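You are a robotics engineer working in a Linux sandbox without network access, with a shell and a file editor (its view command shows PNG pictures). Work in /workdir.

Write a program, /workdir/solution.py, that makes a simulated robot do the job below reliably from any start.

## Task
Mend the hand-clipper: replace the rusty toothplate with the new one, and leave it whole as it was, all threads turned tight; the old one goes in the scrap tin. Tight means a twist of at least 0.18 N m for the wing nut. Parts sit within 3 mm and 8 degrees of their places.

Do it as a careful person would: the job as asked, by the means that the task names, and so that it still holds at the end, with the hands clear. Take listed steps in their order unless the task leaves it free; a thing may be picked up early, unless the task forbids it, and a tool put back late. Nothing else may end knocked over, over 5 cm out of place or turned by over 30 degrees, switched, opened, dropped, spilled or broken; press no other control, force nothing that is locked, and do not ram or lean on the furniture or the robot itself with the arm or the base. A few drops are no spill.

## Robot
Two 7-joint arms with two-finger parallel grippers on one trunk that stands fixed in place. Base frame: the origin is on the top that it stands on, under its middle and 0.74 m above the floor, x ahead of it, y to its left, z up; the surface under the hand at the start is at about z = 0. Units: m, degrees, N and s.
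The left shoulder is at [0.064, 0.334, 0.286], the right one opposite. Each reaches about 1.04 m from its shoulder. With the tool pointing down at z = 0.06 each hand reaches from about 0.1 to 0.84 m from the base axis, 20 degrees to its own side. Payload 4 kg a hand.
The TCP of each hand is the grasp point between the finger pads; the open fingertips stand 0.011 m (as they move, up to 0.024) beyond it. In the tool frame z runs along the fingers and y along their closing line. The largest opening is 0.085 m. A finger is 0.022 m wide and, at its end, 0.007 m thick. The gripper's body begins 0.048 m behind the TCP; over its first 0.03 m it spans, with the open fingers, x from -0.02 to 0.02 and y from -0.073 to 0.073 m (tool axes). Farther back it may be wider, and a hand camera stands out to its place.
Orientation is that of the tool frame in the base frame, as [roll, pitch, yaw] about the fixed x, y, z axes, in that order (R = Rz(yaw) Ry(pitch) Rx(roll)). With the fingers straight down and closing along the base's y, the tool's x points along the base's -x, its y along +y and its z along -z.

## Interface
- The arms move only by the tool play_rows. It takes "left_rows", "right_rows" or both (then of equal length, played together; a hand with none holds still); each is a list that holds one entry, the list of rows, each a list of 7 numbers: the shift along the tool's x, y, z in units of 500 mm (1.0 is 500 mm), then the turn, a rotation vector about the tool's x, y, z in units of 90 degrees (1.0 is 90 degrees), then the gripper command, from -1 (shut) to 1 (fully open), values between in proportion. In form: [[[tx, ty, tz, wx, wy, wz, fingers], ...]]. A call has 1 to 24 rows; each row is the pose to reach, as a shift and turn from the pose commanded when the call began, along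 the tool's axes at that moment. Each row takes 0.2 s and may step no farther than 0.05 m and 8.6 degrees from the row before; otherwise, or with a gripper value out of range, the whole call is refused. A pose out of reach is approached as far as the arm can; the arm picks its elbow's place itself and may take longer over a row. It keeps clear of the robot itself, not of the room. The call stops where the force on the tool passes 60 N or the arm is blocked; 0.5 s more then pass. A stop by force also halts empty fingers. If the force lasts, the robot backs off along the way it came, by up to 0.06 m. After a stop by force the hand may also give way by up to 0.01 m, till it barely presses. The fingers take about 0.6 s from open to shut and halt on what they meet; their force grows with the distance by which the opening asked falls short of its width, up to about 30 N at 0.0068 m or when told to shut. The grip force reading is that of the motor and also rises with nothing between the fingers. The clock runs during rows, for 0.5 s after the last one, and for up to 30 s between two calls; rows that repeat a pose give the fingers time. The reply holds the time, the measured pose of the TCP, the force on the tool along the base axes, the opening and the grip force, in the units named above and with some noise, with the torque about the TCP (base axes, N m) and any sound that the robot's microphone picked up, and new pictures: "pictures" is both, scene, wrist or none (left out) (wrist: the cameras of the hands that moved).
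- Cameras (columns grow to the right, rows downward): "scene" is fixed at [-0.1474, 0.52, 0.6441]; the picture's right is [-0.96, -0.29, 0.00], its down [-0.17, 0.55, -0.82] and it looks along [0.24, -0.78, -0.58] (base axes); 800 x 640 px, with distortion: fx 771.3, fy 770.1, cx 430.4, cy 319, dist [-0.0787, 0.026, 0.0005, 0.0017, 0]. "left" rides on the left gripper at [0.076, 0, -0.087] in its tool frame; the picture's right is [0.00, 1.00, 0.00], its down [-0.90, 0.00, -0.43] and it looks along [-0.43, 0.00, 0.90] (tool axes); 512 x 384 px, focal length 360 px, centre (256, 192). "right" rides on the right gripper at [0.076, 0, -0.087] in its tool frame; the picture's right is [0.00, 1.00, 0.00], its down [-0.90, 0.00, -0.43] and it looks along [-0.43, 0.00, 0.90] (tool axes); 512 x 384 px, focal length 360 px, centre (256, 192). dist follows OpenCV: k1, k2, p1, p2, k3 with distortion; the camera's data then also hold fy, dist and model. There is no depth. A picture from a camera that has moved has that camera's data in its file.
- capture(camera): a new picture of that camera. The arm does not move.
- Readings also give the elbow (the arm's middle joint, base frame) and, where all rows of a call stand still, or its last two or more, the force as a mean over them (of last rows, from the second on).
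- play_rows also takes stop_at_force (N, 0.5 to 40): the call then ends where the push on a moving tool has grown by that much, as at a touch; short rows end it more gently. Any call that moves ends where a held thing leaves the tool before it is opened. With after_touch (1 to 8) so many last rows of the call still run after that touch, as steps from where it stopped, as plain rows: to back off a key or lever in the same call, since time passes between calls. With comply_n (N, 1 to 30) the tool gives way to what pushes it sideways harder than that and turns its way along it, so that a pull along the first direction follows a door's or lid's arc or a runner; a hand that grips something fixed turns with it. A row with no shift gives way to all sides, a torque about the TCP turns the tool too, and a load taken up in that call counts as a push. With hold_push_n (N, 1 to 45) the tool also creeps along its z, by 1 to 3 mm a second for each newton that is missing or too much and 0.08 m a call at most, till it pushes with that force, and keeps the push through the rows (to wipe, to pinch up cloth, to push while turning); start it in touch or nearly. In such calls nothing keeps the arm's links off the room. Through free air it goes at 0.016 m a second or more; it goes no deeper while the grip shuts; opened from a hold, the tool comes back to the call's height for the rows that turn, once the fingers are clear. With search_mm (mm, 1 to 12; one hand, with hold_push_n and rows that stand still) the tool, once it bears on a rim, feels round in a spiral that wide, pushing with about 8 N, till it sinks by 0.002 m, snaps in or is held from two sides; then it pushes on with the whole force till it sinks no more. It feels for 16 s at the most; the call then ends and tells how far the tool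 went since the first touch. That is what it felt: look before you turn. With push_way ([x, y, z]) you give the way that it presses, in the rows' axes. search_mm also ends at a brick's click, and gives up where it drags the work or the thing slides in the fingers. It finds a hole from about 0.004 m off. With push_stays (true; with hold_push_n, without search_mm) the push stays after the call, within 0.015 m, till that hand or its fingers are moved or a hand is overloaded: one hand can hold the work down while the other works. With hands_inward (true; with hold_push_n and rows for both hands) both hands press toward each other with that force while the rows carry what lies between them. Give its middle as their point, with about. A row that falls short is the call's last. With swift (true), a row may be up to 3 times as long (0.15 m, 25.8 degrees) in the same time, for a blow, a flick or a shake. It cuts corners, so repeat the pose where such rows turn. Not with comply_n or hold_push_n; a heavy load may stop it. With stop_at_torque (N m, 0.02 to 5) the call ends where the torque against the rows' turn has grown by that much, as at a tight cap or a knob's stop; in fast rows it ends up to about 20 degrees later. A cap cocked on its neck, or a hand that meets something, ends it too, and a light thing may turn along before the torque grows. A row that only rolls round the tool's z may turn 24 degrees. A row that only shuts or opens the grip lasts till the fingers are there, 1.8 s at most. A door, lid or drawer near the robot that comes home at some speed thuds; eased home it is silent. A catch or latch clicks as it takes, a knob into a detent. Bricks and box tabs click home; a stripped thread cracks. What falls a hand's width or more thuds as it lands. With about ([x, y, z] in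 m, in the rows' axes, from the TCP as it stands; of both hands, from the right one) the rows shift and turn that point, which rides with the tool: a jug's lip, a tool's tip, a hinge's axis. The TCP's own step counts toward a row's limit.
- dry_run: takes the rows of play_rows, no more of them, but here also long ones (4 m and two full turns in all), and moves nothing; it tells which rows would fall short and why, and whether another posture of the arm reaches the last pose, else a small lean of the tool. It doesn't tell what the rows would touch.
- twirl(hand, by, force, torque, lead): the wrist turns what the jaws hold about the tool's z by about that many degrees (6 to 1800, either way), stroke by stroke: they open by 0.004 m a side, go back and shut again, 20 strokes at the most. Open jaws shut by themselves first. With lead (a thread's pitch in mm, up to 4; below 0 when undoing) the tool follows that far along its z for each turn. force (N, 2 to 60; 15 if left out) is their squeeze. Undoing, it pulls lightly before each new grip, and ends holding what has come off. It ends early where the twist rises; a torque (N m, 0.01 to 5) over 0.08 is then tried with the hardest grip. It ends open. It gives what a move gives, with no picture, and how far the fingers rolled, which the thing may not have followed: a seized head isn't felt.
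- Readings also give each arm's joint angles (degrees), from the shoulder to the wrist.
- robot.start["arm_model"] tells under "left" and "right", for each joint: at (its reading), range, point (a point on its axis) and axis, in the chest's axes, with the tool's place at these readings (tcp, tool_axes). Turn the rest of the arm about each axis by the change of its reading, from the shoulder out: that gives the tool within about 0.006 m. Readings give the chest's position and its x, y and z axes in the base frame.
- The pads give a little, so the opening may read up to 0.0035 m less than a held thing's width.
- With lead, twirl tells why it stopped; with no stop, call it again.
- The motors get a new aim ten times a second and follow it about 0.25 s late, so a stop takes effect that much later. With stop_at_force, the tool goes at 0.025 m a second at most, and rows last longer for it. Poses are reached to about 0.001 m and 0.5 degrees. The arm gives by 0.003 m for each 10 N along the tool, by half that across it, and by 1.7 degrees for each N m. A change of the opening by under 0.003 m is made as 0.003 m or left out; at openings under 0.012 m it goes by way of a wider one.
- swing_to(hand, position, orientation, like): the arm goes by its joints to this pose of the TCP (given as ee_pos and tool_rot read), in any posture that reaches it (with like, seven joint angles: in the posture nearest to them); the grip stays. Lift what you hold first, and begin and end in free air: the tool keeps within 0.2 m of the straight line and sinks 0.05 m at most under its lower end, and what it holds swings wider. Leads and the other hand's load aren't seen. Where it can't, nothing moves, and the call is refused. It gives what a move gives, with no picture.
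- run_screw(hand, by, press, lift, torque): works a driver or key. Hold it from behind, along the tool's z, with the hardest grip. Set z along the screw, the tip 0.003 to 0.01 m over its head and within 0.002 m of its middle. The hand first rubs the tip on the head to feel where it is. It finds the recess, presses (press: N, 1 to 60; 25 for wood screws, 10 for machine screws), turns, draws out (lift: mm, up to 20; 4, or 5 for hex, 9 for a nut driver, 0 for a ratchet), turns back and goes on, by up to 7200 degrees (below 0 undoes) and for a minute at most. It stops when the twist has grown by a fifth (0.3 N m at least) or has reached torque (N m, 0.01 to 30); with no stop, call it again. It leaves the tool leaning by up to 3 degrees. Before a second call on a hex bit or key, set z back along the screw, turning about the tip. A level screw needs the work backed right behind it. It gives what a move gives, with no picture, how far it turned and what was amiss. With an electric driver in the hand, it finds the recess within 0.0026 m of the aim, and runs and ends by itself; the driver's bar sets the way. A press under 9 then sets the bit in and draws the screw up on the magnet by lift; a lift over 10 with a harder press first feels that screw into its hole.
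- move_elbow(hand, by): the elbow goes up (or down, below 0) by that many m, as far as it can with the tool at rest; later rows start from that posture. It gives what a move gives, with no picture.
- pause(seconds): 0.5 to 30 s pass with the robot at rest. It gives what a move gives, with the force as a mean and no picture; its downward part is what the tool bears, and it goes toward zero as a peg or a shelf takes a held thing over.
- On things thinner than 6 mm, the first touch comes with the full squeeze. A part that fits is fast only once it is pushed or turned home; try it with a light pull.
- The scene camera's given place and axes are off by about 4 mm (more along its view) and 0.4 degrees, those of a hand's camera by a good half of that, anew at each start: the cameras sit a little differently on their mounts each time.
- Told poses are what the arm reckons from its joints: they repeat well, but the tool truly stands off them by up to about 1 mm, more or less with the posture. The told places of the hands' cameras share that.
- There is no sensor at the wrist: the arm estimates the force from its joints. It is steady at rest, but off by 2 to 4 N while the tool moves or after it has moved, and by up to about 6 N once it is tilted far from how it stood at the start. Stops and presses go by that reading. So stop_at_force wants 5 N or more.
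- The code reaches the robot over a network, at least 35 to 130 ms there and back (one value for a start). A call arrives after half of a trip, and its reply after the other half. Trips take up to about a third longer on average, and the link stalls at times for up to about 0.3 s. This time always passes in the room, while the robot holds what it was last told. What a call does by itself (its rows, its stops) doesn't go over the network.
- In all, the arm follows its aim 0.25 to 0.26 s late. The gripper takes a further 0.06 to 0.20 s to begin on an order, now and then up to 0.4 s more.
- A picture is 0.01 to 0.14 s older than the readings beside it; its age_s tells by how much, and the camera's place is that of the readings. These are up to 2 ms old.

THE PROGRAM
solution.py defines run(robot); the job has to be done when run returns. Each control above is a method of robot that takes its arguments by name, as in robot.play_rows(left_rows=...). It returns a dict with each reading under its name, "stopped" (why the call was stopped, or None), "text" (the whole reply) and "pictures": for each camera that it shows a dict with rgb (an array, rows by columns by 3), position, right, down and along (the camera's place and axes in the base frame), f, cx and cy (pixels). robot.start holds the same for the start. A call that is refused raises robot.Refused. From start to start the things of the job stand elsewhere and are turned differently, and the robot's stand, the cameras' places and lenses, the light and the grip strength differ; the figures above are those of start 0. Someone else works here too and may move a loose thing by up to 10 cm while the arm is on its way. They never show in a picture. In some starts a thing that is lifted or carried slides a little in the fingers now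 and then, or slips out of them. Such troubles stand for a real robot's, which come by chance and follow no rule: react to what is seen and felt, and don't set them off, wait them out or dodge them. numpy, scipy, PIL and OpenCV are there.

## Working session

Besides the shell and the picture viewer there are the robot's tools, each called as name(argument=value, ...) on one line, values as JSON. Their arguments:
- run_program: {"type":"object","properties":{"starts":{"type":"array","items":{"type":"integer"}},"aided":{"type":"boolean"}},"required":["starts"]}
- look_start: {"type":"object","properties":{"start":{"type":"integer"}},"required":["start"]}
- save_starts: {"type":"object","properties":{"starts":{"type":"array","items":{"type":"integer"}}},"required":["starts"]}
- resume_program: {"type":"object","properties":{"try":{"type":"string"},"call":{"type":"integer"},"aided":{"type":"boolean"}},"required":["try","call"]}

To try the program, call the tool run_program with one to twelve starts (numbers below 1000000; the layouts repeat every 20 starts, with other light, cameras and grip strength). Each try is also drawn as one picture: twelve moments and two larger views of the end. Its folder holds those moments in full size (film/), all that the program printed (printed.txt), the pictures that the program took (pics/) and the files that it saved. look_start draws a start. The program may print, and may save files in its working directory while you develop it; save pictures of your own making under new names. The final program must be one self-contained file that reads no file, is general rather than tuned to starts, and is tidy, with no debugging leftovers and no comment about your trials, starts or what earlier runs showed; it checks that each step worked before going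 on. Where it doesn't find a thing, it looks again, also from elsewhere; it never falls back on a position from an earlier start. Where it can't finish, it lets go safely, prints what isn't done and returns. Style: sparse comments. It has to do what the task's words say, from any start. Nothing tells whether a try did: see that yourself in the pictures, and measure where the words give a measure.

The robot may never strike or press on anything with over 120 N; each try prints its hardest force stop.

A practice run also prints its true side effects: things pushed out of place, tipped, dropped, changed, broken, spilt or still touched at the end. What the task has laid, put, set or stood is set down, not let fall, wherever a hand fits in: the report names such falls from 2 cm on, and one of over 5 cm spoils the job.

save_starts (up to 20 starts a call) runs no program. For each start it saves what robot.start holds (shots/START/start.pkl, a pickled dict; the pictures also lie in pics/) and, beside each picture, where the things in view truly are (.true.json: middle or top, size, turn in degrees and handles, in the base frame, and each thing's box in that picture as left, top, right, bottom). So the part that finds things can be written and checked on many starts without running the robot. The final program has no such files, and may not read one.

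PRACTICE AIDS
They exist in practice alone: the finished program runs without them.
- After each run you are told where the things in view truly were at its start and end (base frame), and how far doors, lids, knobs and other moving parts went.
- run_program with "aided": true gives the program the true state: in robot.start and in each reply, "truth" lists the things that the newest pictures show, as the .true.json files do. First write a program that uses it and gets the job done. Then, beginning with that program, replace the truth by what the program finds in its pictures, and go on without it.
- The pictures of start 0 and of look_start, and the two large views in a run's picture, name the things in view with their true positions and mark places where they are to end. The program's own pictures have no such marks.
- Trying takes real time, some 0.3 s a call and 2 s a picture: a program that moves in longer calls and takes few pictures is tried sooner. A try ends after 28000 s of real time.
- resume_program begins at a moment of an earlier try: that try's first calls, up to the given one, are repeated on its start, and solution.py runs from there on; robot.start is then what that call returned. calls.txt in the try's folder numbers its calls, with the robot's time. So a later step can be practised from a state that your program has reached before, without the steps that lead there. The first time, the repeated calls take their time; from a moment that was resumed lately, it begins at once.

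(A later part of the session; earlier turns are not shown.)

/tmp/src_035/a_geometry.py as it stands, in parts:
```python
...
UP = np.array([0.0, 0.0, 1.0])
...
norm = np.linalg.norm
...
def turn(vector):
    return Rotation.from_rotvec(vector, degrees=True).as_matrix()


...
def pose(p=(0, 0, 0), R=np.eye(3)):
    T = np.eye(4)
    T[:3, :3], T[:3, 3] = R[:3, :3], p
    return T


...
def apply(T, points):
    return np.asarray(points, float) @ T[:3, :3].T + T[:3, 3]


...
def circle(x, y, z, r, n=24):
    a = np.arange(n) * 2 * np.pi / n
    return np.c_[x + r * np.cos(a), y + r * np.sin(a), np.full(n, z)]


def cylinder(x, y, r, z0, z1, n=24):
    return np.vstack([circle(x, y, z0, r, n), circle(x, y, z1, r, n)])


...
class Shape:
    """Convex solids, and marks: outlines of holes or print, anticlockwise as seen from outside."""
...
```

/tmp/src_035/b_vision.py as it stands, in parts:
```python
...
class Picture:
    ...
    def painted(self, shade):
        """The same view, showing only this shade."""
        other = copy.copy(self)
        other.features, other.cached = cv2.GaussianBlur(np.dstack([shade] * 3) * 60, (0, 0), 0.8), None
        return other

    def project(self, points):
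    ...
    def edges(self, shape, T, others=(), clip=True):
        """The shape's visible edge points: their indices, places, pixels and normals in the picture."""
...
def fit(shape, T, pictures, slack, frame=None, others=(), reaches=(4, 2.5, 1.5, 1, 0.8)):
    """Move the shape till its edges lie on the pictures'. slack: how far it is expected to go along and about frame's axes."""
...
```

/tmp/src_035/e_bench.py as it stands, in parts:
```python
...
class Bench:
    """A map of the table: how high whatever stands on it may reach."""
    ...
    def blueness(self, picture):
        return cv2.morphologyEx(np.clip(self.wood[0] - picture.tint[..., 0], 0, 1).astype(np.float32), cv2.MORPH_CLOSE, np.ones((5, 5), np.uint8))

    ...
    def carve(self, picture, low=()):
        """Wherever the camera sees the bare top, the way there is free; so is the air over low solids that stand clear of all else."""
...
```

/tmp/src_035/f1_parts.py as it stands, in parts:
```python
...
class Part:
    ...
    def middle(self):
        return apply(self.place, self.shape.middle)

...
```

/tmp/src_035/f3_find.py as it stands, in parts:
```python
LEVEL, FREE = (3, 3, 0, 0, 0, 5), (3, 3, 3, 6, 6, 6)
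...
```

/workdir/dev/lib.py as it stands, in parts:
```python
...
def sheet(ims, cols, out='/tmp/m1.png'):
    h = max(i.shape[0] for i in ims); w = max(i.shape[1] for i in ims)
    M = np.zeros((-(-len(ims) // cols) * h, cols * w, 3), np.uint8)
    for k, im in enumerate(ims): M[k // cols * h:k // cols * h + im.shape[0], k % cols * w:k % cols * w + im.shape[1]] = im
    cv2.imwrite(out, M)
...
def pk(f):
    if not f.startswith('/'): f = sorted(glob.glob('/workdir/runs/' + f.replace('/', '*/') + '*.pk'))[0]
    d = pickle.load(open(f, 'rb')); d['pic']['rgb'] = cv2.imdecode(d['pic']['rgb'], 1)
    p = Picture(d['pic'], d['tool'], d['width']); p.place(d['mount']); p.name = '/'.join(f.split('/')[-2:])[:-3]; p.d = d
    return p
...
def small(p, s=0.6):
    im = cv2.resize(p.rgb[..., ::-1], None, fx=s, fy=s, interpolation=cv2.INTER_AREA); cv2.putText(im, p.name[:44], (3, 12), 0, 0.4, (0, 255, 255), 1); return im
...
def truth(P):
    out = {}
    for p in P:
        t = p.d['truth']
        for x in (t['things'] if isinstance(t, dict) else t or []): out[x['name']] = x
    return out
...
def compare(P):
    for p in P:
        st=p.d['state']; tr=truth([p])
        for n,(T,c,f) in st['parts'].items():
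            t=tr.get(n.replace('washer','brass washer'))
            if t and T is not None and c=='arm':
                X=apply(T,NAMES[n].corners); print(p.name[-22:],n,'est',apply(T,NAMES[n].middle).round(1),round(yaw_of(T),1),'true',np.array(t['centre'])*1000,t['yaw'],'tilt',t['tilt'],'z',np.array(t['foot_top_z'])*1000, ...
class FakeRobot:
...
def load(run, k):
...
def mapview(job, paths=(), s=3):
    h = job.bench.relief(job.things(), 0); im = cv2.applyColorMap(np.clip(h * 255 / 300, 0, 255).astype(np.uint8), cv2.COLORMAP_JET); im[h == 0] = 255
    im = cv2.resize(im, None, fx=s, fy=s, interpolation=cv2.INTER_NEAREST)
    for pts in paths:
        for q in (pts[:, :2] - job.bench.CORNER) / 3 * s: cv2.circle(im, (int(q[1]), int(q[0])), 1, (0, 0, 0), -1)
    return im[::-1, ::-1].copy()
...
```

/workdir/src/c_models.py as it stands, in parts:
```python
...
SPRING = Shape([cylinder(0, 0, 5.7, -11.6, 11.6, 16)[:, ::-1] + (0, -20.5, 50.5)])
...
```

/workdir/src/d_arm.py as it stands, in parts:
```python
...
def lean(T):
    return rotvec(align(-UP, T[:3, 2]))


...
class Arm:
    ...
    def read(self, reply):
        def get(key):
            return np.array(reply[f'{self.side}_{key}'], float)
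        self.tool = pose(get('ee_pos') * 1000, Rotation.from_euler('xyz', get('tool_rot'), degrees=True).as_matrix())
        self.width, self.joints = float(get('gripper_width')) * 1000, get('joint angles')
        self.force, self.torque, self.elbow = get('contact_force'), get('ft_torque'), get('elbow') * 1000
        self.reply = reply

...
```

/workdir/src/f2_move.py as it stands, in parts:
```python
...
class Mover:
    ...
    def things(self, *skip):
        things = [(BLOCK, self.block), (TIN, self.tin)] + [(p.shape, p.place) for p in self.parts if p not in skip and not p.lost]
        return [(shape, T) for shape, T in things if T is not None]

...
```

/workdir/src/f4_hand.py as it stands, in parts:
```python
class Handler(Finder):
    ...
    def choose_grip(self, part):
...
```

View /tmp/m1.png

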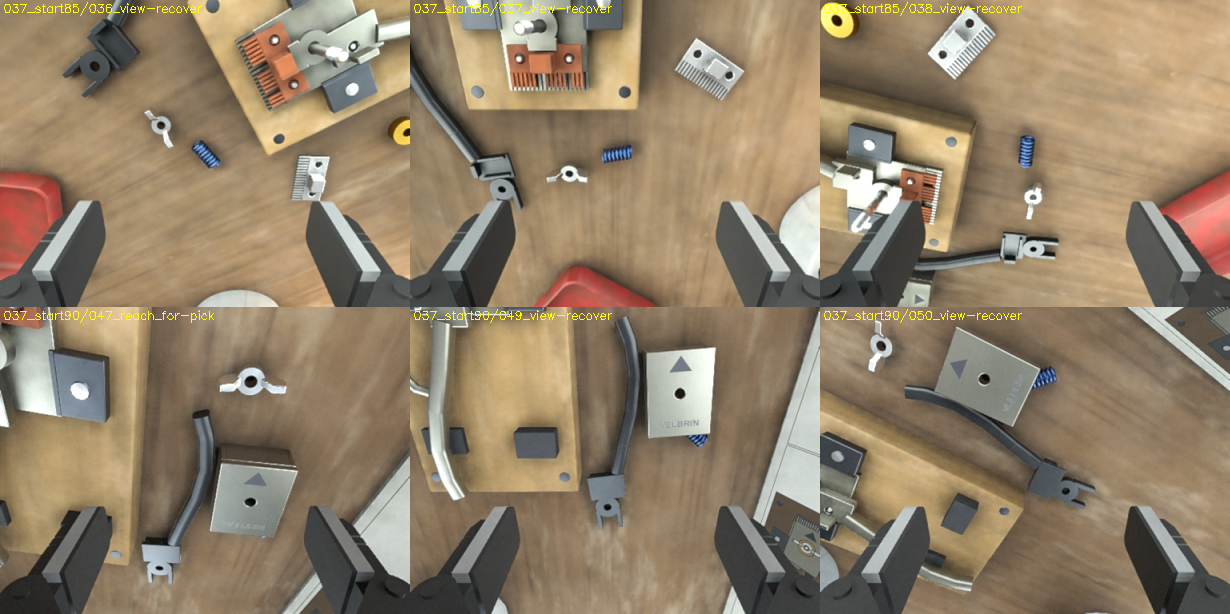

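```bash
cd /workdir; cat src/b_vision.py; sed -n 60,162p src/a_geometry.py; cat dev/drops.py
```

```text
def finger_reach(width):
    """How far the fingertips stand beyond the TCP."""
    return np.sqrt(57.15 ** 2 - (width / 2 - 5.5) ** 2) - 32.5


def hand_solids(width):
    h, tip = width / 2, finger_reach(width)
    pad = box(-11, 11, h, h + 7.5, tip - 38, tip)
    finger = np.array([(x, h + y, tip + z) for x in (-13.5, 13.5) for y, z in ((6, -18), (12, -19), (32, -50), (24, -58), (2, -46))])
    link = np.array([(x, y, z) for x in (-19.5, 19.5) for y, z in ((h + 1, tip - 40), (h + 12, tip - 40), (6, -68), (20, -74))])
    strut = np.array([(x, y, z) for x in (-14, 14) for y, z in ((h + 20, tip - 48), (h + 32, tip - 48), (h + 32, -75), (28, -75))])
    return [s for solid in (pad, finger, link, strut) for s in pair(solid, 1)]


HANDS = {}


def hand_shape(width):
    width = round(width)
    if width not in HANDS:
        HANDS[width] = Shape(hand_solids(width), step=5)
    return HANDS[width]


def camera_pose(data):
    axes = np.stack([data['right'], data['down'], data['along']], 1)
    return pose(np.array(data['position']) * 1000, Rotation.from_matrix(axes).as_matrix())


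class Picture:
    def __init__(self, data, tool, width):
        self.told = camera_pose(data)
        self.place(np.eye(4))
        self.focal = np.array([data['f'], data.get('fy', data['f'])], float)
        self.centre = np.array([data['cx'], data['cy']], float)
        self.dist = np.array(data['dist'], float) if data.get('dist') is not None else np.zeros(5)
        self.rgb = np.asarray(data['rgb'])
        self.size = np.array(self.rgb.shape[1::-1])
        r, g, b = cv2.split(cv2.GaussianBlur(self.rgb.astype(np.float32), (0, 0), 0.7))
        light = (r + g + b) / 3 + 20
        self.features = cv2.merge([13 * np.sqrt(light), 130 * (r - b) / light, 130 * (r + b - 2 * g) / light * 0.7])
        r, g, b = np.log([r + 8, g + 8, b + 8])
        self.tint = cv2.GaussianBlur(cv2.merge([r - b, r + b - 2 * g, (r + g + b) / 3]), (0, 0), 0.8)
        self.tool, self.width, self.cached = tool, width, None

    def place(self, mount):
        self.camera = self.told @ mount
        self.eye, self.view = self.camera[:3, 3], inv(self.camera)

    def painted(self, shade):
        """The same view, showing only this shade."""
        other = copy.copy(self)
        other.features, other.cached = cv2.GaussianBlur(np.dstack([shade] * 3) * 60, (0, 0), 0.8), None
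        return other

    def project(self, points):
        local = apply(self.view, points)
        xy = local[..., :2] / np.maximum(local[..., 2:], 1)
        if self.dist.any():
            k1, k2, p1, p2, k3 = self.dist[:5]
            x, y = xy[..., 0], xy[..., 1]
            r2 = np.minimum(x * x + y * y, 1.2)
            gain = 1 + r2 * (k1 + r2 * (k2 + r2 * k3))
            xy = np.stack([x * gain + 2 * p1 * x * y + p2 * (r2 + 2 * x * x), y * gain + p1 * (r2 + 2 * y * y) + 2 * p2 * x * y], -1)
        return xy * self.focal + self.centre

    def ground(self, pixels, z):
        """Where the rays through these pixels meet the height z."""
        K = np.array([[self.focal[0], 0, self.centre[0]], [0, self.focal[1], self.centre[1]], [0, 0, 1]])
        xy = cv2.undistortPoints(np.reshape(pixels, (-1, 1, 2)).astype(float), K, self.dist)[:, 0]
        rays = np.c_[xy, np.ones(len(xy))] @ self.camera[:3, :3].T
        return (self.eye + rays * (z - self.eye[2]) / np.minimum(rays[:, 2:], -1e-3)).reshape(*np.shape(pixels)[:-1], 3)

    def spots(self, z):
        return self.ground(np.moveaxis(np.indices(self.size[::-1])[::-1], 0, 2), z)

    def scale(self, point):
        """mm for each pixel."""
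        return apply(self.view, point)[2] / self.focal[0]

    def inside(self, pixels, border=3):
        return ((pixels >= border) & (pixels < self.size - border)).all(-1)

    def sample(self, image, pixels):
        pixels = pixels.astype(np.float32)
        return cv2.remap(image, pixels[..., 0], pixels[..., 1], cv2.INTER_LINEAR, borderMode=cv2.BORDER_REPLICATE)

    def cover(self, solids, T, grow):
        """The pixels that these solids take up."""
        mask = np.zeros(self.rgb.shape[:2], np.uint8)
        for solid in solids:
            points = apply(T, solid)
            if apply(self.view, points)[:, 2].min() > 5:
                cv2.fillConvexPoly(mask, cv2.convexHull(self.project(points).round().astype(np.int32)), 1)
        return cv2.dilate(mask, np.ones((2 * grow + 1,) * 2, np.uint8)) > 0

    def ridges(self):
        """For twelve directions, how well an edge near each pixel faces that way."""
        if self.cached is None:
            gx, gy = (cv2.Sobel(self.features, cv2.CV_32F, *d, scale=1 / 8) for d in ((1, 0), (0, 1)))
            a, b, energy = (cv2.GaussianBlur(v.sum(2), (0, 0), 0.7) for v in (gx * gx - gy * gy, 2 * gx * gy, gx * gx + gy * gy))
            facing = [np.maximum((a * np.cos(t) + b * np.sin(t)) / (energy + 30), 0) ** 3 for t in np.arange(12) * np.pi / 6]
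            self.cached = np.array([cv2.dilate(f.astype(np.float32), np.ones((3, 3), np.uint8)) for f in facing])
            self.cached -= 0.6 * self.cached.mean(0)
            self.cached[:, [0, -1]] = self.cached[:, :, [0, -1]] = 0
        return self.cached

    def edges(self, shape, T, others=(), clip=True):
        """The shape's visible edge points: their indices, places, pixels and normals in the picture."""
        index = shape.outline(apply(inv(T), self.eye))
        points = apply(T, shape.points[index])
        pixels = self.project(points)
        along = self.project(points + shape.tangents[index] @ T[:3, :3].T) - pixels
        seen = norm(along, axis=1) * norm(points - self.eye, axis=1) > 0.3 * self.focal[0]
        screens = [(s, S, -0.25) for s, S in others]
        if clip:
            seen &= self.inside(pixels)
            screens.append((hand_shape(self.width), self.tool, 1.0))
        for screen, S, margin in screens:
            S = inv(S)
            seen[seen] = ~screen.hides(apply(S, points[seen]), apply(S, self.eye), margin)
        index, normals = index[seen], unit(along[seen])[:, ::-1] * (-1, 1)
        return index, points[seen], pixels[seen] + normals * shape.bias[index, None], normals

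    def rate(self, shape, T, shifts):
        """Roughly how well the shape fits the picture at each of these shifts from T."""
        _, points, _, normals = self.edges(shape, T, clip=False)
        if len(points) < 12:
            return np.zeros(len(shifts))
        some = np.linspace(0, len(points) - 1, 80).astype(int)
        way = np.round(np.arctan2(normals[some, 1], normals[some, 0]) * 12 / np.pi).astype(int) % 12
        u = np.clip(self.project(points[some] + shifts[:, None]).round(), 0, self.size - 1).astype(int)
        return self.ridges()[way, u[..., 1], u[..., 0]].mean(1)

    def match(self, pixels, normals, reach):
        """For each edge point the offset to the likeliest edge in the picture, and that edge's quality."""
        n = int(np.ceil(2 * reach + 2)) * 2
        steps = np.arange(-n, n + 1) / 2
        line = pixels[:, None] + steps[None, :, None] * normals[:, None]
        side = np.c_[normals[:, 1], -normals[:, 0]][:, None] * 1.2
        left, mid, right = (self.sample(self.features, line + k * side) for k in (-1, 0, 1))
        profile = (left + mid + right) / 3
        across = norm(profile[:, 2:] - profile[:, :-2], axis=2)
        lengthwise = norm(left - right, axis=2)[:, 1:-1] / 2.4
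        quality = across ** 2 / (across ** 2 + 2 * lengthwise ** 2 + 6.0 ** 2)
        a, b, c = across[:, :-2], across[:, 1:-1], across[:, 2:]
        merit = np.where((b >= a) & (b > c), quality[:, 1:-1] * b ** 0.3, 0) * np.exp(-0.5 * (steps[2:-2] / reach) ** 2)
        rows, k = np.arange(len(pixels)), merit.argmax(1)
        a, b, c = a[rows, k], b[rows, k], c[rows, k]
        offsets = steps[2:-2][k] + np.clip(0.25 * (a - c) / np.minimum(a - 2 * b + c, -1e-6), -0.25, 0.25)
        return offsets, quality[:, 1:-1][rows, k] * (merit[rows, k] > 0)

    def jacobian(self, points, normals, pivot):
        """Pixels along the normals for each mm and degree that the points move about the pivot."""
        local = apply(self.view, points)
        n = normals * self.focal
        rate = (np.c_[n, -(n * local[:, :2]).sum(1) / local[:, 2]] / local[:, 2:]) @ self.view[:3, :3]
        return np.c_[rate, np.radians(np.cross(points - pivot, rate))]


def nudge(T, step, pivot):
    return pose(step[:3]) @ about(pivot, turn(step[3:])) @ T


def weigh(shape, index, offsets, quality, reach):
    return quality * shape.length[index] / (1 + (offsets / (0.6 * reach)) ** 2)


def fit(shape, T, pictures, slack, frame=None, others=(), reaches=(4, 2.5, 1.5, 1, 0.8)):
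    """Move the shape till its edges lie on the pictures'. slack: how far it is expected to go along and about frame's axes."""
    frame = pose(apply(T, shape.middle)) if frame is None else frame
    pivot, axes = frame[:3, 3], np.kron(np.eye(2), frame[:3, :3])
    stiffness, moved, score = np.diag(np.maximum(slack, 1e-3) ** -2.0), np.zeros(6), 0.0
    for reach in reaches:
        H, g, found, total = stiffness.copy(), -stiffness @ moved, 0.0, 10.0
        for picture in pictures:
            index, points, pixels, normals = picture.edges(shape, T, others)
            if len(index):
                offsets, quality = picture.match(pixels, normals, reach)
                J = picture.jacobian(points, normals, pivot) @ axes
                weights = weigh(shape, index, offsets, quality, reach)
                H += J.T @ (J * weights[:, None])
                g += J.T @ (weights * offsets)
                found += (shape.length[index] * quality * np.exp(-offsets ** 2 / 2)).sum()
                total += shape.length[index].sum()
        step = np.linalg.solve(H, g)
        T, moved, score = nudge(T, axes @ step, pivot), moved + step, found / total
    return T, score


def imprint(shape, T, picture, others):
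    """A copy of the shape with the edges just as this picture shows them."""
    index, _, pixels, normals = picture.edges(shape, T, others)
    seen = copy.copy(shape)
    seen.bias, seen.length = shape.bias.copy(), 0.15 * shape.length
    if len(index):
        offsets, quality = picture.match(pixels, normals, 1)
        good = (np.abs(offsets) < 1.5) & (quality > 0.3)
        seen.bias[index[good]], seen.length[index[good]] = offsets[good], (shape.length[index] * quality)[good]
    return seen


def sweep(shape, rest, picture, mask, keep, yaws=360, stride=2):
    """The likeliest poses of a shape that lies as in rest, with its middle on a pixel of the mask."""
    middle, guesses = apply(rest, shape.middle), []
    rest = flat(-middle[0], -middle[1]) @ rest
    pixels = np.argwhere(mask[::stride, ::stride])[:, ::-1] * stride
    if not len(pixels):
        return []
    spots = picture.ground(pixels, middle[2]) * (1, 1, 0)
    tiles = pixels // (36 * stride) @ (1, 100)
    for tile in np.unique(tiles):
        near, best = spots[tiles == tile], []
        centre = near.mean(0)
        distance = norm(picture.eye - centre)
        if distance < 900:
            for yaw in np.arange(0, yaws, np.clip(0.35 * stride * distance / shape.radius, 3, 15)):
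                scores = picture.rate(shape, flat(*centre, yaw) @ rest, near - centre)
                best.append((scores.max(), flat(*near[scores.argmax()], yaw) @ rest))
        guesses += sorted(best, key=lambda g: -g[0])[:3]
    return sorted(guesses, key=lambda g: -g[0])[:keep]


def triangulate(shape, T, pictures):
    """Moves the shape along the first camera's line of sight to where the others see it best."""
    shifts = np.outer(np.arange(-20, 21), unit(apply(T, shape.middle) - pictures[0].eye))
    return pose(shifts[sum(p.rate(shape, T, shifts) for p in pictures[1:]).argmax()]) @ T


def calibrate(shape, T, pictures, others):
    """The camera's true place on its mount, and with it that of a shape that stands on the table."""
    mount = np.eye(4)
    stiffness, moved = np.diag(np.array([3, 3, 3, 0.5, 0.5, 0.5, 20, 20, 5]) ** -2.0), np.zeros(9)
    for reach in (8, 6, 4, 4, 3, 2, 2, 1.5, 1, 1, 0.8, 0.8):
        H, g = stiffness.copy(), -stiffness @ moved
        for picture in pictures:
            picture.place(mount)
            index, points, pixels, normals = picture.edges(shape, T, [(other, T) for other in others])
            if len(index):
                offsets, quality = picture.match(pixels, normals, reach)
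                J = np.c_[-picture.jacobian(points, normals, picture.eye) @ np.kron(np.eye(2), picture.camera[:3, :3]),
                          picture.jacobian(points, normals, T[:3, 3])[:, [0, 1, 5]]]
                weights = weigh(shape, index, offsets, quality, reach) / 20
                H += J.T @ (J * weights[:, None])
                g += J.T @ (weights * offsets)
        step = np.linalg.solve(H, g)
        mount, moved = mount @ pose(step[:3], turn(step[3:6])), moved + step
        T = nudge(T, np.array([*step[6:8], 0, 0, 0, step[8]]), T[:3, 3])
    for picture in pictures:
        picture.place(mount)
    return mount, T


def tilt_of(T):
    return angle(T[:3, 2], UP)


def align(a, b):
    """The least turn that takes direction a to b."""
    axis = np.cross(a, b)
    if norm(axis) < 1e-6:
        axis = np.cross(a, np.eye(3)[np.argmin(np.abs(a))])
    return turn(unit(axis) * angle(a, b))


def box(x0, x1, y0, y1, z0, z1):
    return np.array([(x, y, z) for x in (x0, x1) for y in (y0, y1) for z in (z0, z1)], float)


def circle(x, y, z, r, n=24):
    a = np.arange(n) * 2 * np.pi / n
    return np.c_[x + r * np.cos(a), y + r * np.sin(a), np.full(n, z)]


def cylinder(x, y, r, z0, z1, n=24):
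    return np.vstack([circle(x, y, z0, r, n), circle(x, y, z1, r, n)])


def rod(nodes, z, r, tall=None):
    nodes, solids = np.array([(x, y, z) for x, y in nodes], float), []
    ring = circle(0, 0, 0, 1, 12)
    for a, b in zip(nodes, nodes[1:]):
        section = np.outer(ring[:, 0], unit(np.cross(b - a, UP))) * r + np.outer(ring[:, 1], UP) * (tall or r)
        solids.append(np.vstack([a + section, b + section]))
    return solids


def pair(solid, axis=0):
    return [solid, solid * np.where(np.arange(3) == axis, -1, 1)]


class Shape:
    """Convex solids, and marks: outlines of holes or print, anticlockwise as seen from outside."""

    def __init__(self, solids, marks=(), step=1.5):
        self.solids = [np.asarray(s, float) for s in solids]
        hulls = [ConvexHull(s) for s in self.solids]
        faces = [np.unique(h.equations.round(5), axis=0) for h in hulls]
        self.planes = np.vstack(faces)
        self.first = np.cumsum([0] + [len(f) for f in faces[:-1]])
        self.corners = np.vstack(self.solids)
        self.low, self.high = self.corners.min(0), self.corners.max(0)
        self.middle = (self.low + self.high) / 2
        self.radius = norm(self.corners - self.middle, axis=1).max()
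        self.inner = np.vstack([(s + s.mean(0)) / 2 for s in self.solids])
        vertices = np.vstack([self.corners, *marks])
        edges, start = [], 0
        for k, hull in enumerate(hulls):
            normals = hull.equations[:, :3]
            for i, others in enumerate(hull.neighbors):
                for corner, j in enumerate(others):
                    if i < j and normals[i] @ normals[j] < 0.9999:
                        edges.append([*(start + np.delete(hull.simplices[i], corner)), k, *normals[i], *normals[j]])
            start += len(hull.points)
        for mark in marks:
            normal = unit(np.cross(mark[1] - mark[0], mark[2] - mark[1]))
            edges += [[start + i, start + (i + 1) % len(mark), -1, *normal, *normal] for i in range(len(mark))]
            start += len(mark)
        edges = np.array(edges)
        ends = edges[:, :2].astype(int)
        spans = vertices[ends[:, 1]] - vertices[ends[:, 0]]
        counts = np.maximum(np.round(norm(spans, axis=1) / step), 1).astype(int)
        which = np.repeat(np.arange(len(edges)), counts)
        share = np.concatenate([(np.arange(c) + 0.5) / c for c in counts])
        points = vertices[ends[which, 0]] + spans[which] * share[:, None]
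        n1, n2, owner = edges[which, 3:6], edges[which, 6:9], edges[which, 2]
        sharp = (n1 * n2).sum(1) < 0.6
        inward = np.where(sharp, -0.1, 0)[:, None]
        keep = (owner < 0) | ((self.depth(points + 0.3 * n1 + inward * n2) < 0) & (self.depth(points + 0.3 * n2 + inward * n1) < 0))
        self.points, self.tangents, self.n1, self.n2 = points[keep], unit(spans[which])[keep], n1[keep], n2[keep]
        self.marked = owner[keep] < 0
        self.sharp = sharp[keep]
        self.length = (norm(spans, axis=1) / counts)[which][keep]
        self.bias = np.zeros(len(self.points))

    def depth(self, points):
        """How far inside each point lies; below 0 it is at least that far outside."""
        gaps = points @ self.planes[:, :3].T + self.planes[:, 3]
        return -np.maximum.reduceat(gaps, self.first, axis=1).min(1)

    def hides(self, points, eye, margin):
        a = points @ self.planes[:, :3].T + self.planes[:, 3] - margin
        slope = self.planes[:, :3] @ eye + self.planes[:, 3] - margin - a
        t = -a / np.where(np.abs(slope) < 1e-9, 1e-9, slope)
        enter = np.maximum.reduceat(np.where(slope < 0, t, 0), self.first, axis=1)
        leave = np.minimum.reduceat(np.where(slope < 0, 1, t), self.first, axis=1)
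        return (np.maximum(enter, 0) < np.minimum(leave, 1)).any(1)

    def outline(self, eye):
        """Indices of the edge points that are seen from eye."""
        sight = unit(eye - self.points)
        a, b = (sight * self.n1).sum(1), (sight * self.n2).sum(1)
        index = np.flatnonzero(np.where(self.marked, a > 0.25, (a * b < 0) | (self.sharp & (a > 0.12) & (b > 0.12))))
        return index[~self.hides(self.points[index], eye, -0.25)]

MAXT = 9
def _settle(job, limit=12):
    for _ in range(limit):
        held = [p for p in job.parts if p.carrier is job.arm]
        if not (held or any(p.lost or p.astray for p in job.parts)): return True
        step = job.next_step()
        if held and not any(p.lost for p in job.parts) and held[0] is not job.old: step = ('lay aside', job.park, held[0])
        job.attempt(*step)
    return False
def _drop(job, name, xy, z, tilt=0, swing=0, roll=0):
    part = getattr(job, name); _say('=== DROP', name, xy, z, tilt, swing, roll)
    if not job.attempt('pick', job.pick, part): return
    goal = centred(part.shape, lying(part.shape, flat(0, 0, 0, yaw_of(job.block) + swing + (0 if name in ('lever', 'handle', 'cover', 'new', 'old') else 0)) @ pose(R=turn([tilt, roll, 0])), z), apply(job.block, (*xy, 0)))
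    T = job.holding(part, goal)
    job.travel(raised(T, 30)); job.arm.move(T, pace=5, stop_at_force=6); job.arm.grip(part.pinch.opening + 15)
    job.mend(Slipped('test'))
    _say('=== RESULT', name, _settle(job))
def extra(job):
    global STOP
    STOP = None
    for d in DROPS:
        try: _drop(job, *d)
        except Trouble as e: _say('=== FAILED', repr(e)); _settle(job)
        except _Stop: return print('too many troubles')
        except Exception as e: _say(_tb.format_exc()); print('CRASH', repr(e)); return
    if globals().get('GO_ON'):
        try: job.work()
        except _Stop: print('too many troubles')
        except Exception as e: _say(_tb.format_exc()); print('CRASH', repr(e))
```

```bash
cd /workdir; cat > /tmp/sp.py <<'E'
exec(open('/workdir/dev/lib.py').read())
import os
def cases():
    for f in sorted(glob.glob('/workdir/runs/*/discern*.dc')):
        d=pickle.load(open(f,'rb'))
        if d['name']!='spring': continue
        r=f.split('/')[-2]
        try: P=[pk(f'{r}/{k:03d}') for k in range(d['count']-2,d['count']+1)]
        except Exception: continue
        t=truth(P).get('coil spring')
        if t and norm(np.array(t['centre'][:2])*1000-d['target'][:2])<d['reach']: yield r,d,P,t
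def bench_for(r):
    b=Bench.__new__(Bench); b.wood=pickle.load(open(sorted(glob.glob(f'/workdir/runs/{r}/state*.sv'))[0],'rb'))['wood']; return b
E
cat > /tmp/t.py <<'E'
exec(open('/tmp/sp.py').read())
ims=[]
for r,d,P,t in cases():
    b=bench_for(r); print(r,d['count'],'%.2f'%d['score'],t['centre'],t['yaw'],t['tilt'],t['foot_top_z'])
    c=np.array(t['centre'])*1000
    for p in P[:2]:
        u=p.project(c).astype(int); x,y=np.clip(u,30,[482,354])
        for im in (p.rgb[...,::-1], (np.dstack([b.blueness(p)]*3)*255).astype(np.uint8)):
            im=cv2.resize(im[y-30:y+30,x-30:x+30],None,fx=2.5,fy=2.5,interpolation=cv2.INTER_CUBIC)
            if d['T'] is not None:
                for q in (p.edges(SPRING,d['T'])[2]-(x-30,y-30)+0.5)*2.5: cv2.circle(im,(int(q[0]),int(q[1])),1,(0,0,255),-1)
            cv2.putText(im,r[:3]+r[9:]+' %d'%d['count'],(2,10),0,0.35,(0,255,0),1); ims.append(im)
sheet(ims,8)
E
python /tmp/t.py
```

```text
024_start23 108 0.23 [0.42, -0.388, 0.006] 122.0 57 [-0.002, 0.014]
024_start23 121 0.21 [0.42, -0.388, 0.006] 122.0 57 [-0.002, 0.014]
024_start23 135 0.40 [0.42, -0.388, 0.006] 122.0 57 [-0.002, 0.014]
024_start23 143 0.28 [0.42, -0.388, 0.006] 122.0 57 [-0.002, 0.014]
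024_start23 146 0.39 [0.42, -0.388, 0.006] 122.0 57 [-0.002, 0.014]
024_start23 156 0.25 [0.42, -0.388, 0.006] 122.0 57 [-0.002, 0.014]
024_start23 166 0.38 [0.42, -0.388, 0.006] 122.0 57 [-0.002, 0.014]
024_start23 169 0.36 [0.42, -0.388, 0.006] 122.0 57 [-0.002, 0.014]
024_start23 179 0.25 [0.42, -0.388, 0.006] 122.0 57 [-0.002, 0.014]
024_start23 189 0.33 [0.42, -0.388, 0.006] 122.0 57 [-0.002, 0.014]
024_start23 192 0.40 [0.42, -0.388, 0.006] 122.0 57 [-0.002, 0.014]
024_start23 202 0.27 [0.42, -0.388, 0.006] 122.0 57 [-0.002, 0.014]
024_start23 212 0.38 [0.42, -0.388, 0.006] 122.0 57 [-0.002, 0.014]
024_start23 215 0.39 [0.42, -0.388, 0.006] 122.0 57 [-0.002, 0.014]
024_start23 225 0.25 [0.42, -0.388, 0.006] 122.0 57 [-0.002, 0.014]
024_start23 235 0.35 [0.42, -0.388, 0.006] 122.0 57 [-0.002, 0.014]
024_start23 238 0.38 [0.42, -0.388, 0.006] 122.0 57 [-0.002, 0.014]
024_start23 248 0.21 [0.42, -0.388, 0.006] 122.0 57 [-0.002, 0.014]
024_start23 261 0.28 [0.42, -0.388, 0.006] 122.0 57 [-0.002, 0.014]
024_start23 264 0.25 [0.42, -0.388, 0.006] 122.0 57 [-0.002, 0.014]
024_start23 274 0.20 [0.42, -0.388, 0.006] 122.0 57 [-0.002, 0.014]
024_start23 284 0.30 [0.42, -0.388, 0.006] 122.0 57 [-0.002, 0.014]
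024_start23 287 0.38 [0.42, -0.388, 0.006] 122.0 57 [-0.002, 0.014]
024_start23 297 0.22 [0.42, -0.388, 0.006] 122.0 57 [-0.002, 0.014]
024_start23 307 0.33 [0.42, -0.388, 0.006] 122.0 57 [-0.002, 0.014]
024_start23 310 0.39 [0.42, -0.388, 0.006] 122.0 57 [-0.002, 0.014]
024_start23 320 0.26 [0.42, -0.388, 0.006] 122.0 57 [-0.002, 0.014]
024_start23 330 0.40 [0.42, -0.388, 0.006] 122.0 57 [-0.002, 0.014]
024_start23 333 0.37 [0.42, -0.388, 0.006] 122.0 57 [-0.002, 0.014]
024_start23 343 0.21 [0.42, -0.388, 0.006] 122.0 57 [-0.002, 0.014]
024_start23 353 0.37 [0.42, -0.388, 0.006] 122.0 57 [-0.002, 0.014]
024_start23 356 0.35 [0.42, -0.388, 0.006] 122.0 57 [-0.002, 0.014]
024_start23 366 0.26 [0.42, -0.388, 0.006] 122.0 57 [-0.002, 0.014]
024_start23 376 0.37 [0.42, -0.388, 0.006] 122.0 57 [-0.002, 0.014]
024_start23 379 0.37 [0.42, -0.388, 0.006] 122.0 57 [-0.002, 0.014]
024_start23 389 0.22 [0.42, -0.388, 0.006] 122.0 57 [-0.002, 0.014]
024_start23 399 0.38 [0.42, -0.388, 0.006] 122.0 57 [-0.002, 0.014]
024_start23 402 0.39 [0.42, -0.388, 0.006] 122.0 57 [-0.002, 0.014]
024_start23 412 0.22 [0.42, -0.388, 0.006] 122.0 57 [-0.002, 0.014]
024_start23 422 0.36 [0.42, -0.388, 0.006] 122.0 57 [-0.002, 0.014]
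024_start23 425 0.31 [0.42, -0.388, 0.006] 122.0 57 [-0.002, 0.014]
024_start23 435 0.21 [0.42, -0.388, 0.006] 122.0 57 [-0.002, 0.014]
024_start23 445 0.35 [0.42, -0.388, 0.006] 122.0 57 [-0.002, 0.014]
024_start23 448 0.36 [0.42, -0.388, 0.006] 122.0 57 [-0.002, 0.014]
024_start23 458 0.22 [0.42, -0.388, 0.006] 122.0 57 [-0.002, 0.014]
024_start23 468 0.37 [0.42, -0.388, 0.006] 122.0 57 [-0.002, 0.014]
024_start23 471 0.35 [0.42, -0.388, 0.006] 122.0 57 [-0.002, 0.014]
024_start23 481 0.25 [0.42, -0.388, 0.006] 122.0 57 [-0.002, 0.014]
024_start23 491 0.34 [0.42, -0.388, 0.006] 122.0 57 [-0.002, 0.014]
024_start23 494 0.38 [0.42, -0.388, 0.006] 122.0 57 [-0.002, 0.014]
024_start23 504 0.24 [0.42, -0.388, 0.006] 122.0 57 [-0.002, 0.014]
024_start23 514 0.35 [0.42, -0.388, 0.006] 122.0 57 [-0.002, 0.014]
024_start23 517 0.33 [0.42, -0.388, 0.006] 122.0 57 [-0.002, 0.014]
024_start23 527 0.22 [0.42, -0.388, 0.006] 122.0 57 [-0.002, 0.014]
032_start54 44 0.45 [0.277, -0.212, 0.054] -46.0 1 [0.048, 0.06]
037_start80 69 0.43 [0.199, 0.33, 0.006] 14.0 102 [-0.001, 0.013]
037_start85 38 0.38 [0.198, -0.073, 0.006] 10.0 115 [-0.002, 0.014]
037_start85 41 0.39 [0.198, -0.073, 0.006] 10.0 115 [-0.002, 0.014]
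037_start85 52 0.35 [0.198, -0.073, 0.006] 10.0 115 [-0.002, 0.014]
037_start90 35 0.30 [0.282, -0.122, 0.006] 139.0 115 [-0.002, 0.014]
037_start90 46 0.47 [0.282, -0.122, 0.006] 139.0 115 [-0.002, 0.014]
```

View /tmp/m1.png

```text
read_image /tmp/m1.png failed: ret.returncode=1, ret.stderr=b'convert: the picture is 1200x4650 pixels; each side may be at most 4096\n'
```

```bash
cd /workdir; sed -i "s/        r=f.split('\/')\[-2\]/        r=f.split('\/')[-2]\n        if r=='024_start23' and d['count']>146: continue/" /tmp/sp.py; python /tmp/t.py >/dev/null
```

```text
(no output)
```

View /tmp/m1.png

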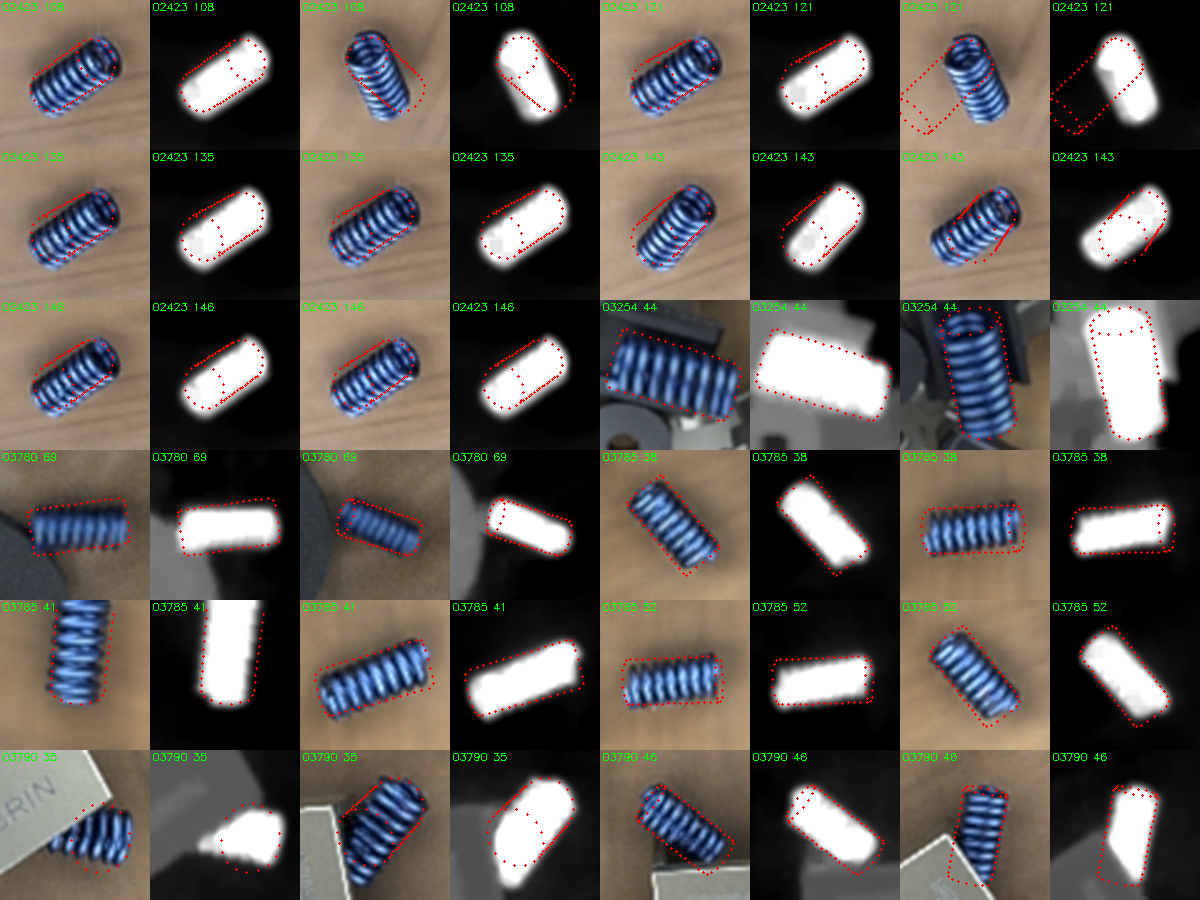

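```bash
cd /workdir; cat > /tmp/t.py <<'E'
exec(open('/tmp/sp.py').read())
CS=[(r,d,P,t,[p.painted(bench_for(r).blueness(p)) for p in P]) for r,d,P,t in cases() if d['count'] in (108,135,44,69,38,41,52,46)]
def mk(r,h,c):
    S=Shape([np.vstack([cylinder(0,0,r,-h+c,h-c,16),cylinder(0,0,r-c,-h,h,16)])[:, ::-1] + (0, -20.5, 50.5)] if c else [cylinder(0,0,r,-h,h,16)[:, ::-1] + (0, -20.5, 50.5)]); S.sharp[:]=False; return S
for r_,h,c in [(5.7,11.6,0),(5.4,11.4,0),(5.2,11.2,0),(5.0,11.0,0),(5.2,10.8,0),(4.8,11.0,0),(5.2,11.4,1),(5.0,11.4,1)]:
    S=mk(r_,h,c); out=[]
    for r,d,P,t,Q in CS:
        T=pose(np.array(t['centre'])*1000,turn(UP*t['yaw']))@pose(-S.middle)
        T,s=fit(S,T,Q,FREE); out.append('%.2f(z%.1f)'%(s,apply(T,S.middle)[2]))
    print(r_,h,c,*out)
E
python /tmp/t.py
```

```text
5.7 11.6 0 0.68(z6.7) 0.77(z3.4) 0.49(z54.3) 0.46(z6.4) 0.36(z6.1) 0.50(z5.0) 0.36(z5.7) 0.39(z6.7)
5.4 11.4 0 0.73(z6.7) 0.80(z6.4) 0.47(z54.2) 0.56(z6.2) 0.52(z6.8) 0.63(z5.7) 0.48(z6.7) 0.45(z7.2)
5.2 11.2 0 0.70(z6.4) 0.79(z8.4) 0.41(z54.3) 0.61(z6.4) 0.60(z6.9) 0.68(z6.5) 0.59(z7.2) 0.49(z7.2)
5.0 11.0 0 0.66(z6.0) 0.74(z9.0) 0.36(z54.5) 0.64(z6.4) 0.67(z7.0) 0.71(z6.9) 0.67(z7.4) 0.50(z7.1)
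5.2 10.8 0 0.72(z6.5) 0.79(z9.3) 0.37(z54.4) 0.61(z6.4) 0.61(z6.5) 0.68(z6.6) 0.62(z7.3) 0.52(z7.3)
4.8 11.0 0 0.60(z5.8) 0.69(z10.1) 0.33(z54.5) 0.65(z6.4) 0.70(z7.0) 0.71(z7.2) 0.69(z7.6) 0.48(z7.0)
5.2 11.4 1 0.71(z6.3) 0.78(z8.7) 0.42(z54.4) 0.66(z6.4) 0.64(z6.9) 0.68(z6.7) 0.64(z7.4) 0.52(z7.1)
5.0 11.4 1 0.66(z6.2) 0.74(z10.5) 0.37(z54.5) 0.68(z6.3) 0.70(z7.0) 0.73(z7.0) 0.70(z7.4) 0.52(z7.0)
```

```bash
cd /workdir; grep -h "head cover" runs/037_start90/log.txt | head -8 | cut -c1-150; cat > /tmp/t.py <<'E'
exec(open('/workdir/dev/lib.py').read())
job=load('037_start80',25); m=mapview(job,[job.spring.middle[None]],2)
P=[pk('037_start80/%03d'%k) for k in (67,68,69)]
for p in P: job.bench.carve(p,[apply(T,s) for sh,T in job.things() for s in sh.solids])
m2=mapview(job,[job.spring.middle[None]],2)
sheet([m,m2,small(P[0],1.1),small(P[2],1.1)],2)
for j in (job,):
    try: T=j.choose_grip(j.spring); print(T[:3,3],lean(T),j.spring.pinch.width)
    except Trouble as e: print(e)
E
python /tmp/t.py
```

```text
5 take off the head cover | call 118 t 254 cpu 39
   t260 spot #21 head cover (139.8 -15.6 -0.0 y-0.3 t0.0) w60.8 True  score 0.73
   t271 pick #22 head cover (140.0 -14.3 33.4 y-0.3 t0.1) w42.8 None  score 0.58
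6 lay the head cover aside | call 131 t 271 cpu 39
   t272 parking #22 head cover (141.1 -14.4 33.3 y-0.3 t0.1) w42.8 (260.0 -90.5 -40.0 y-0.2 t0.0)  
      regard #23 head cover still 0.58 slid 0.59 d [-0.11  0.01  0.17] [-0.01  0.05  0.  ]  true-est [ 0.6 -0.1  0.4] tilt 1
   t280 set_down #23 head cover (260.0 -90.5 -40.0 y-0.2 t0.0) w57.2 None  
   t280 spot #24 head cover (260.2 -90.2 -40.0 y-0.3 t0.0) w57.2 True  score 0.68
[195.73 328.28  29.52] [-3.41 11.51  0.  ] 12
```

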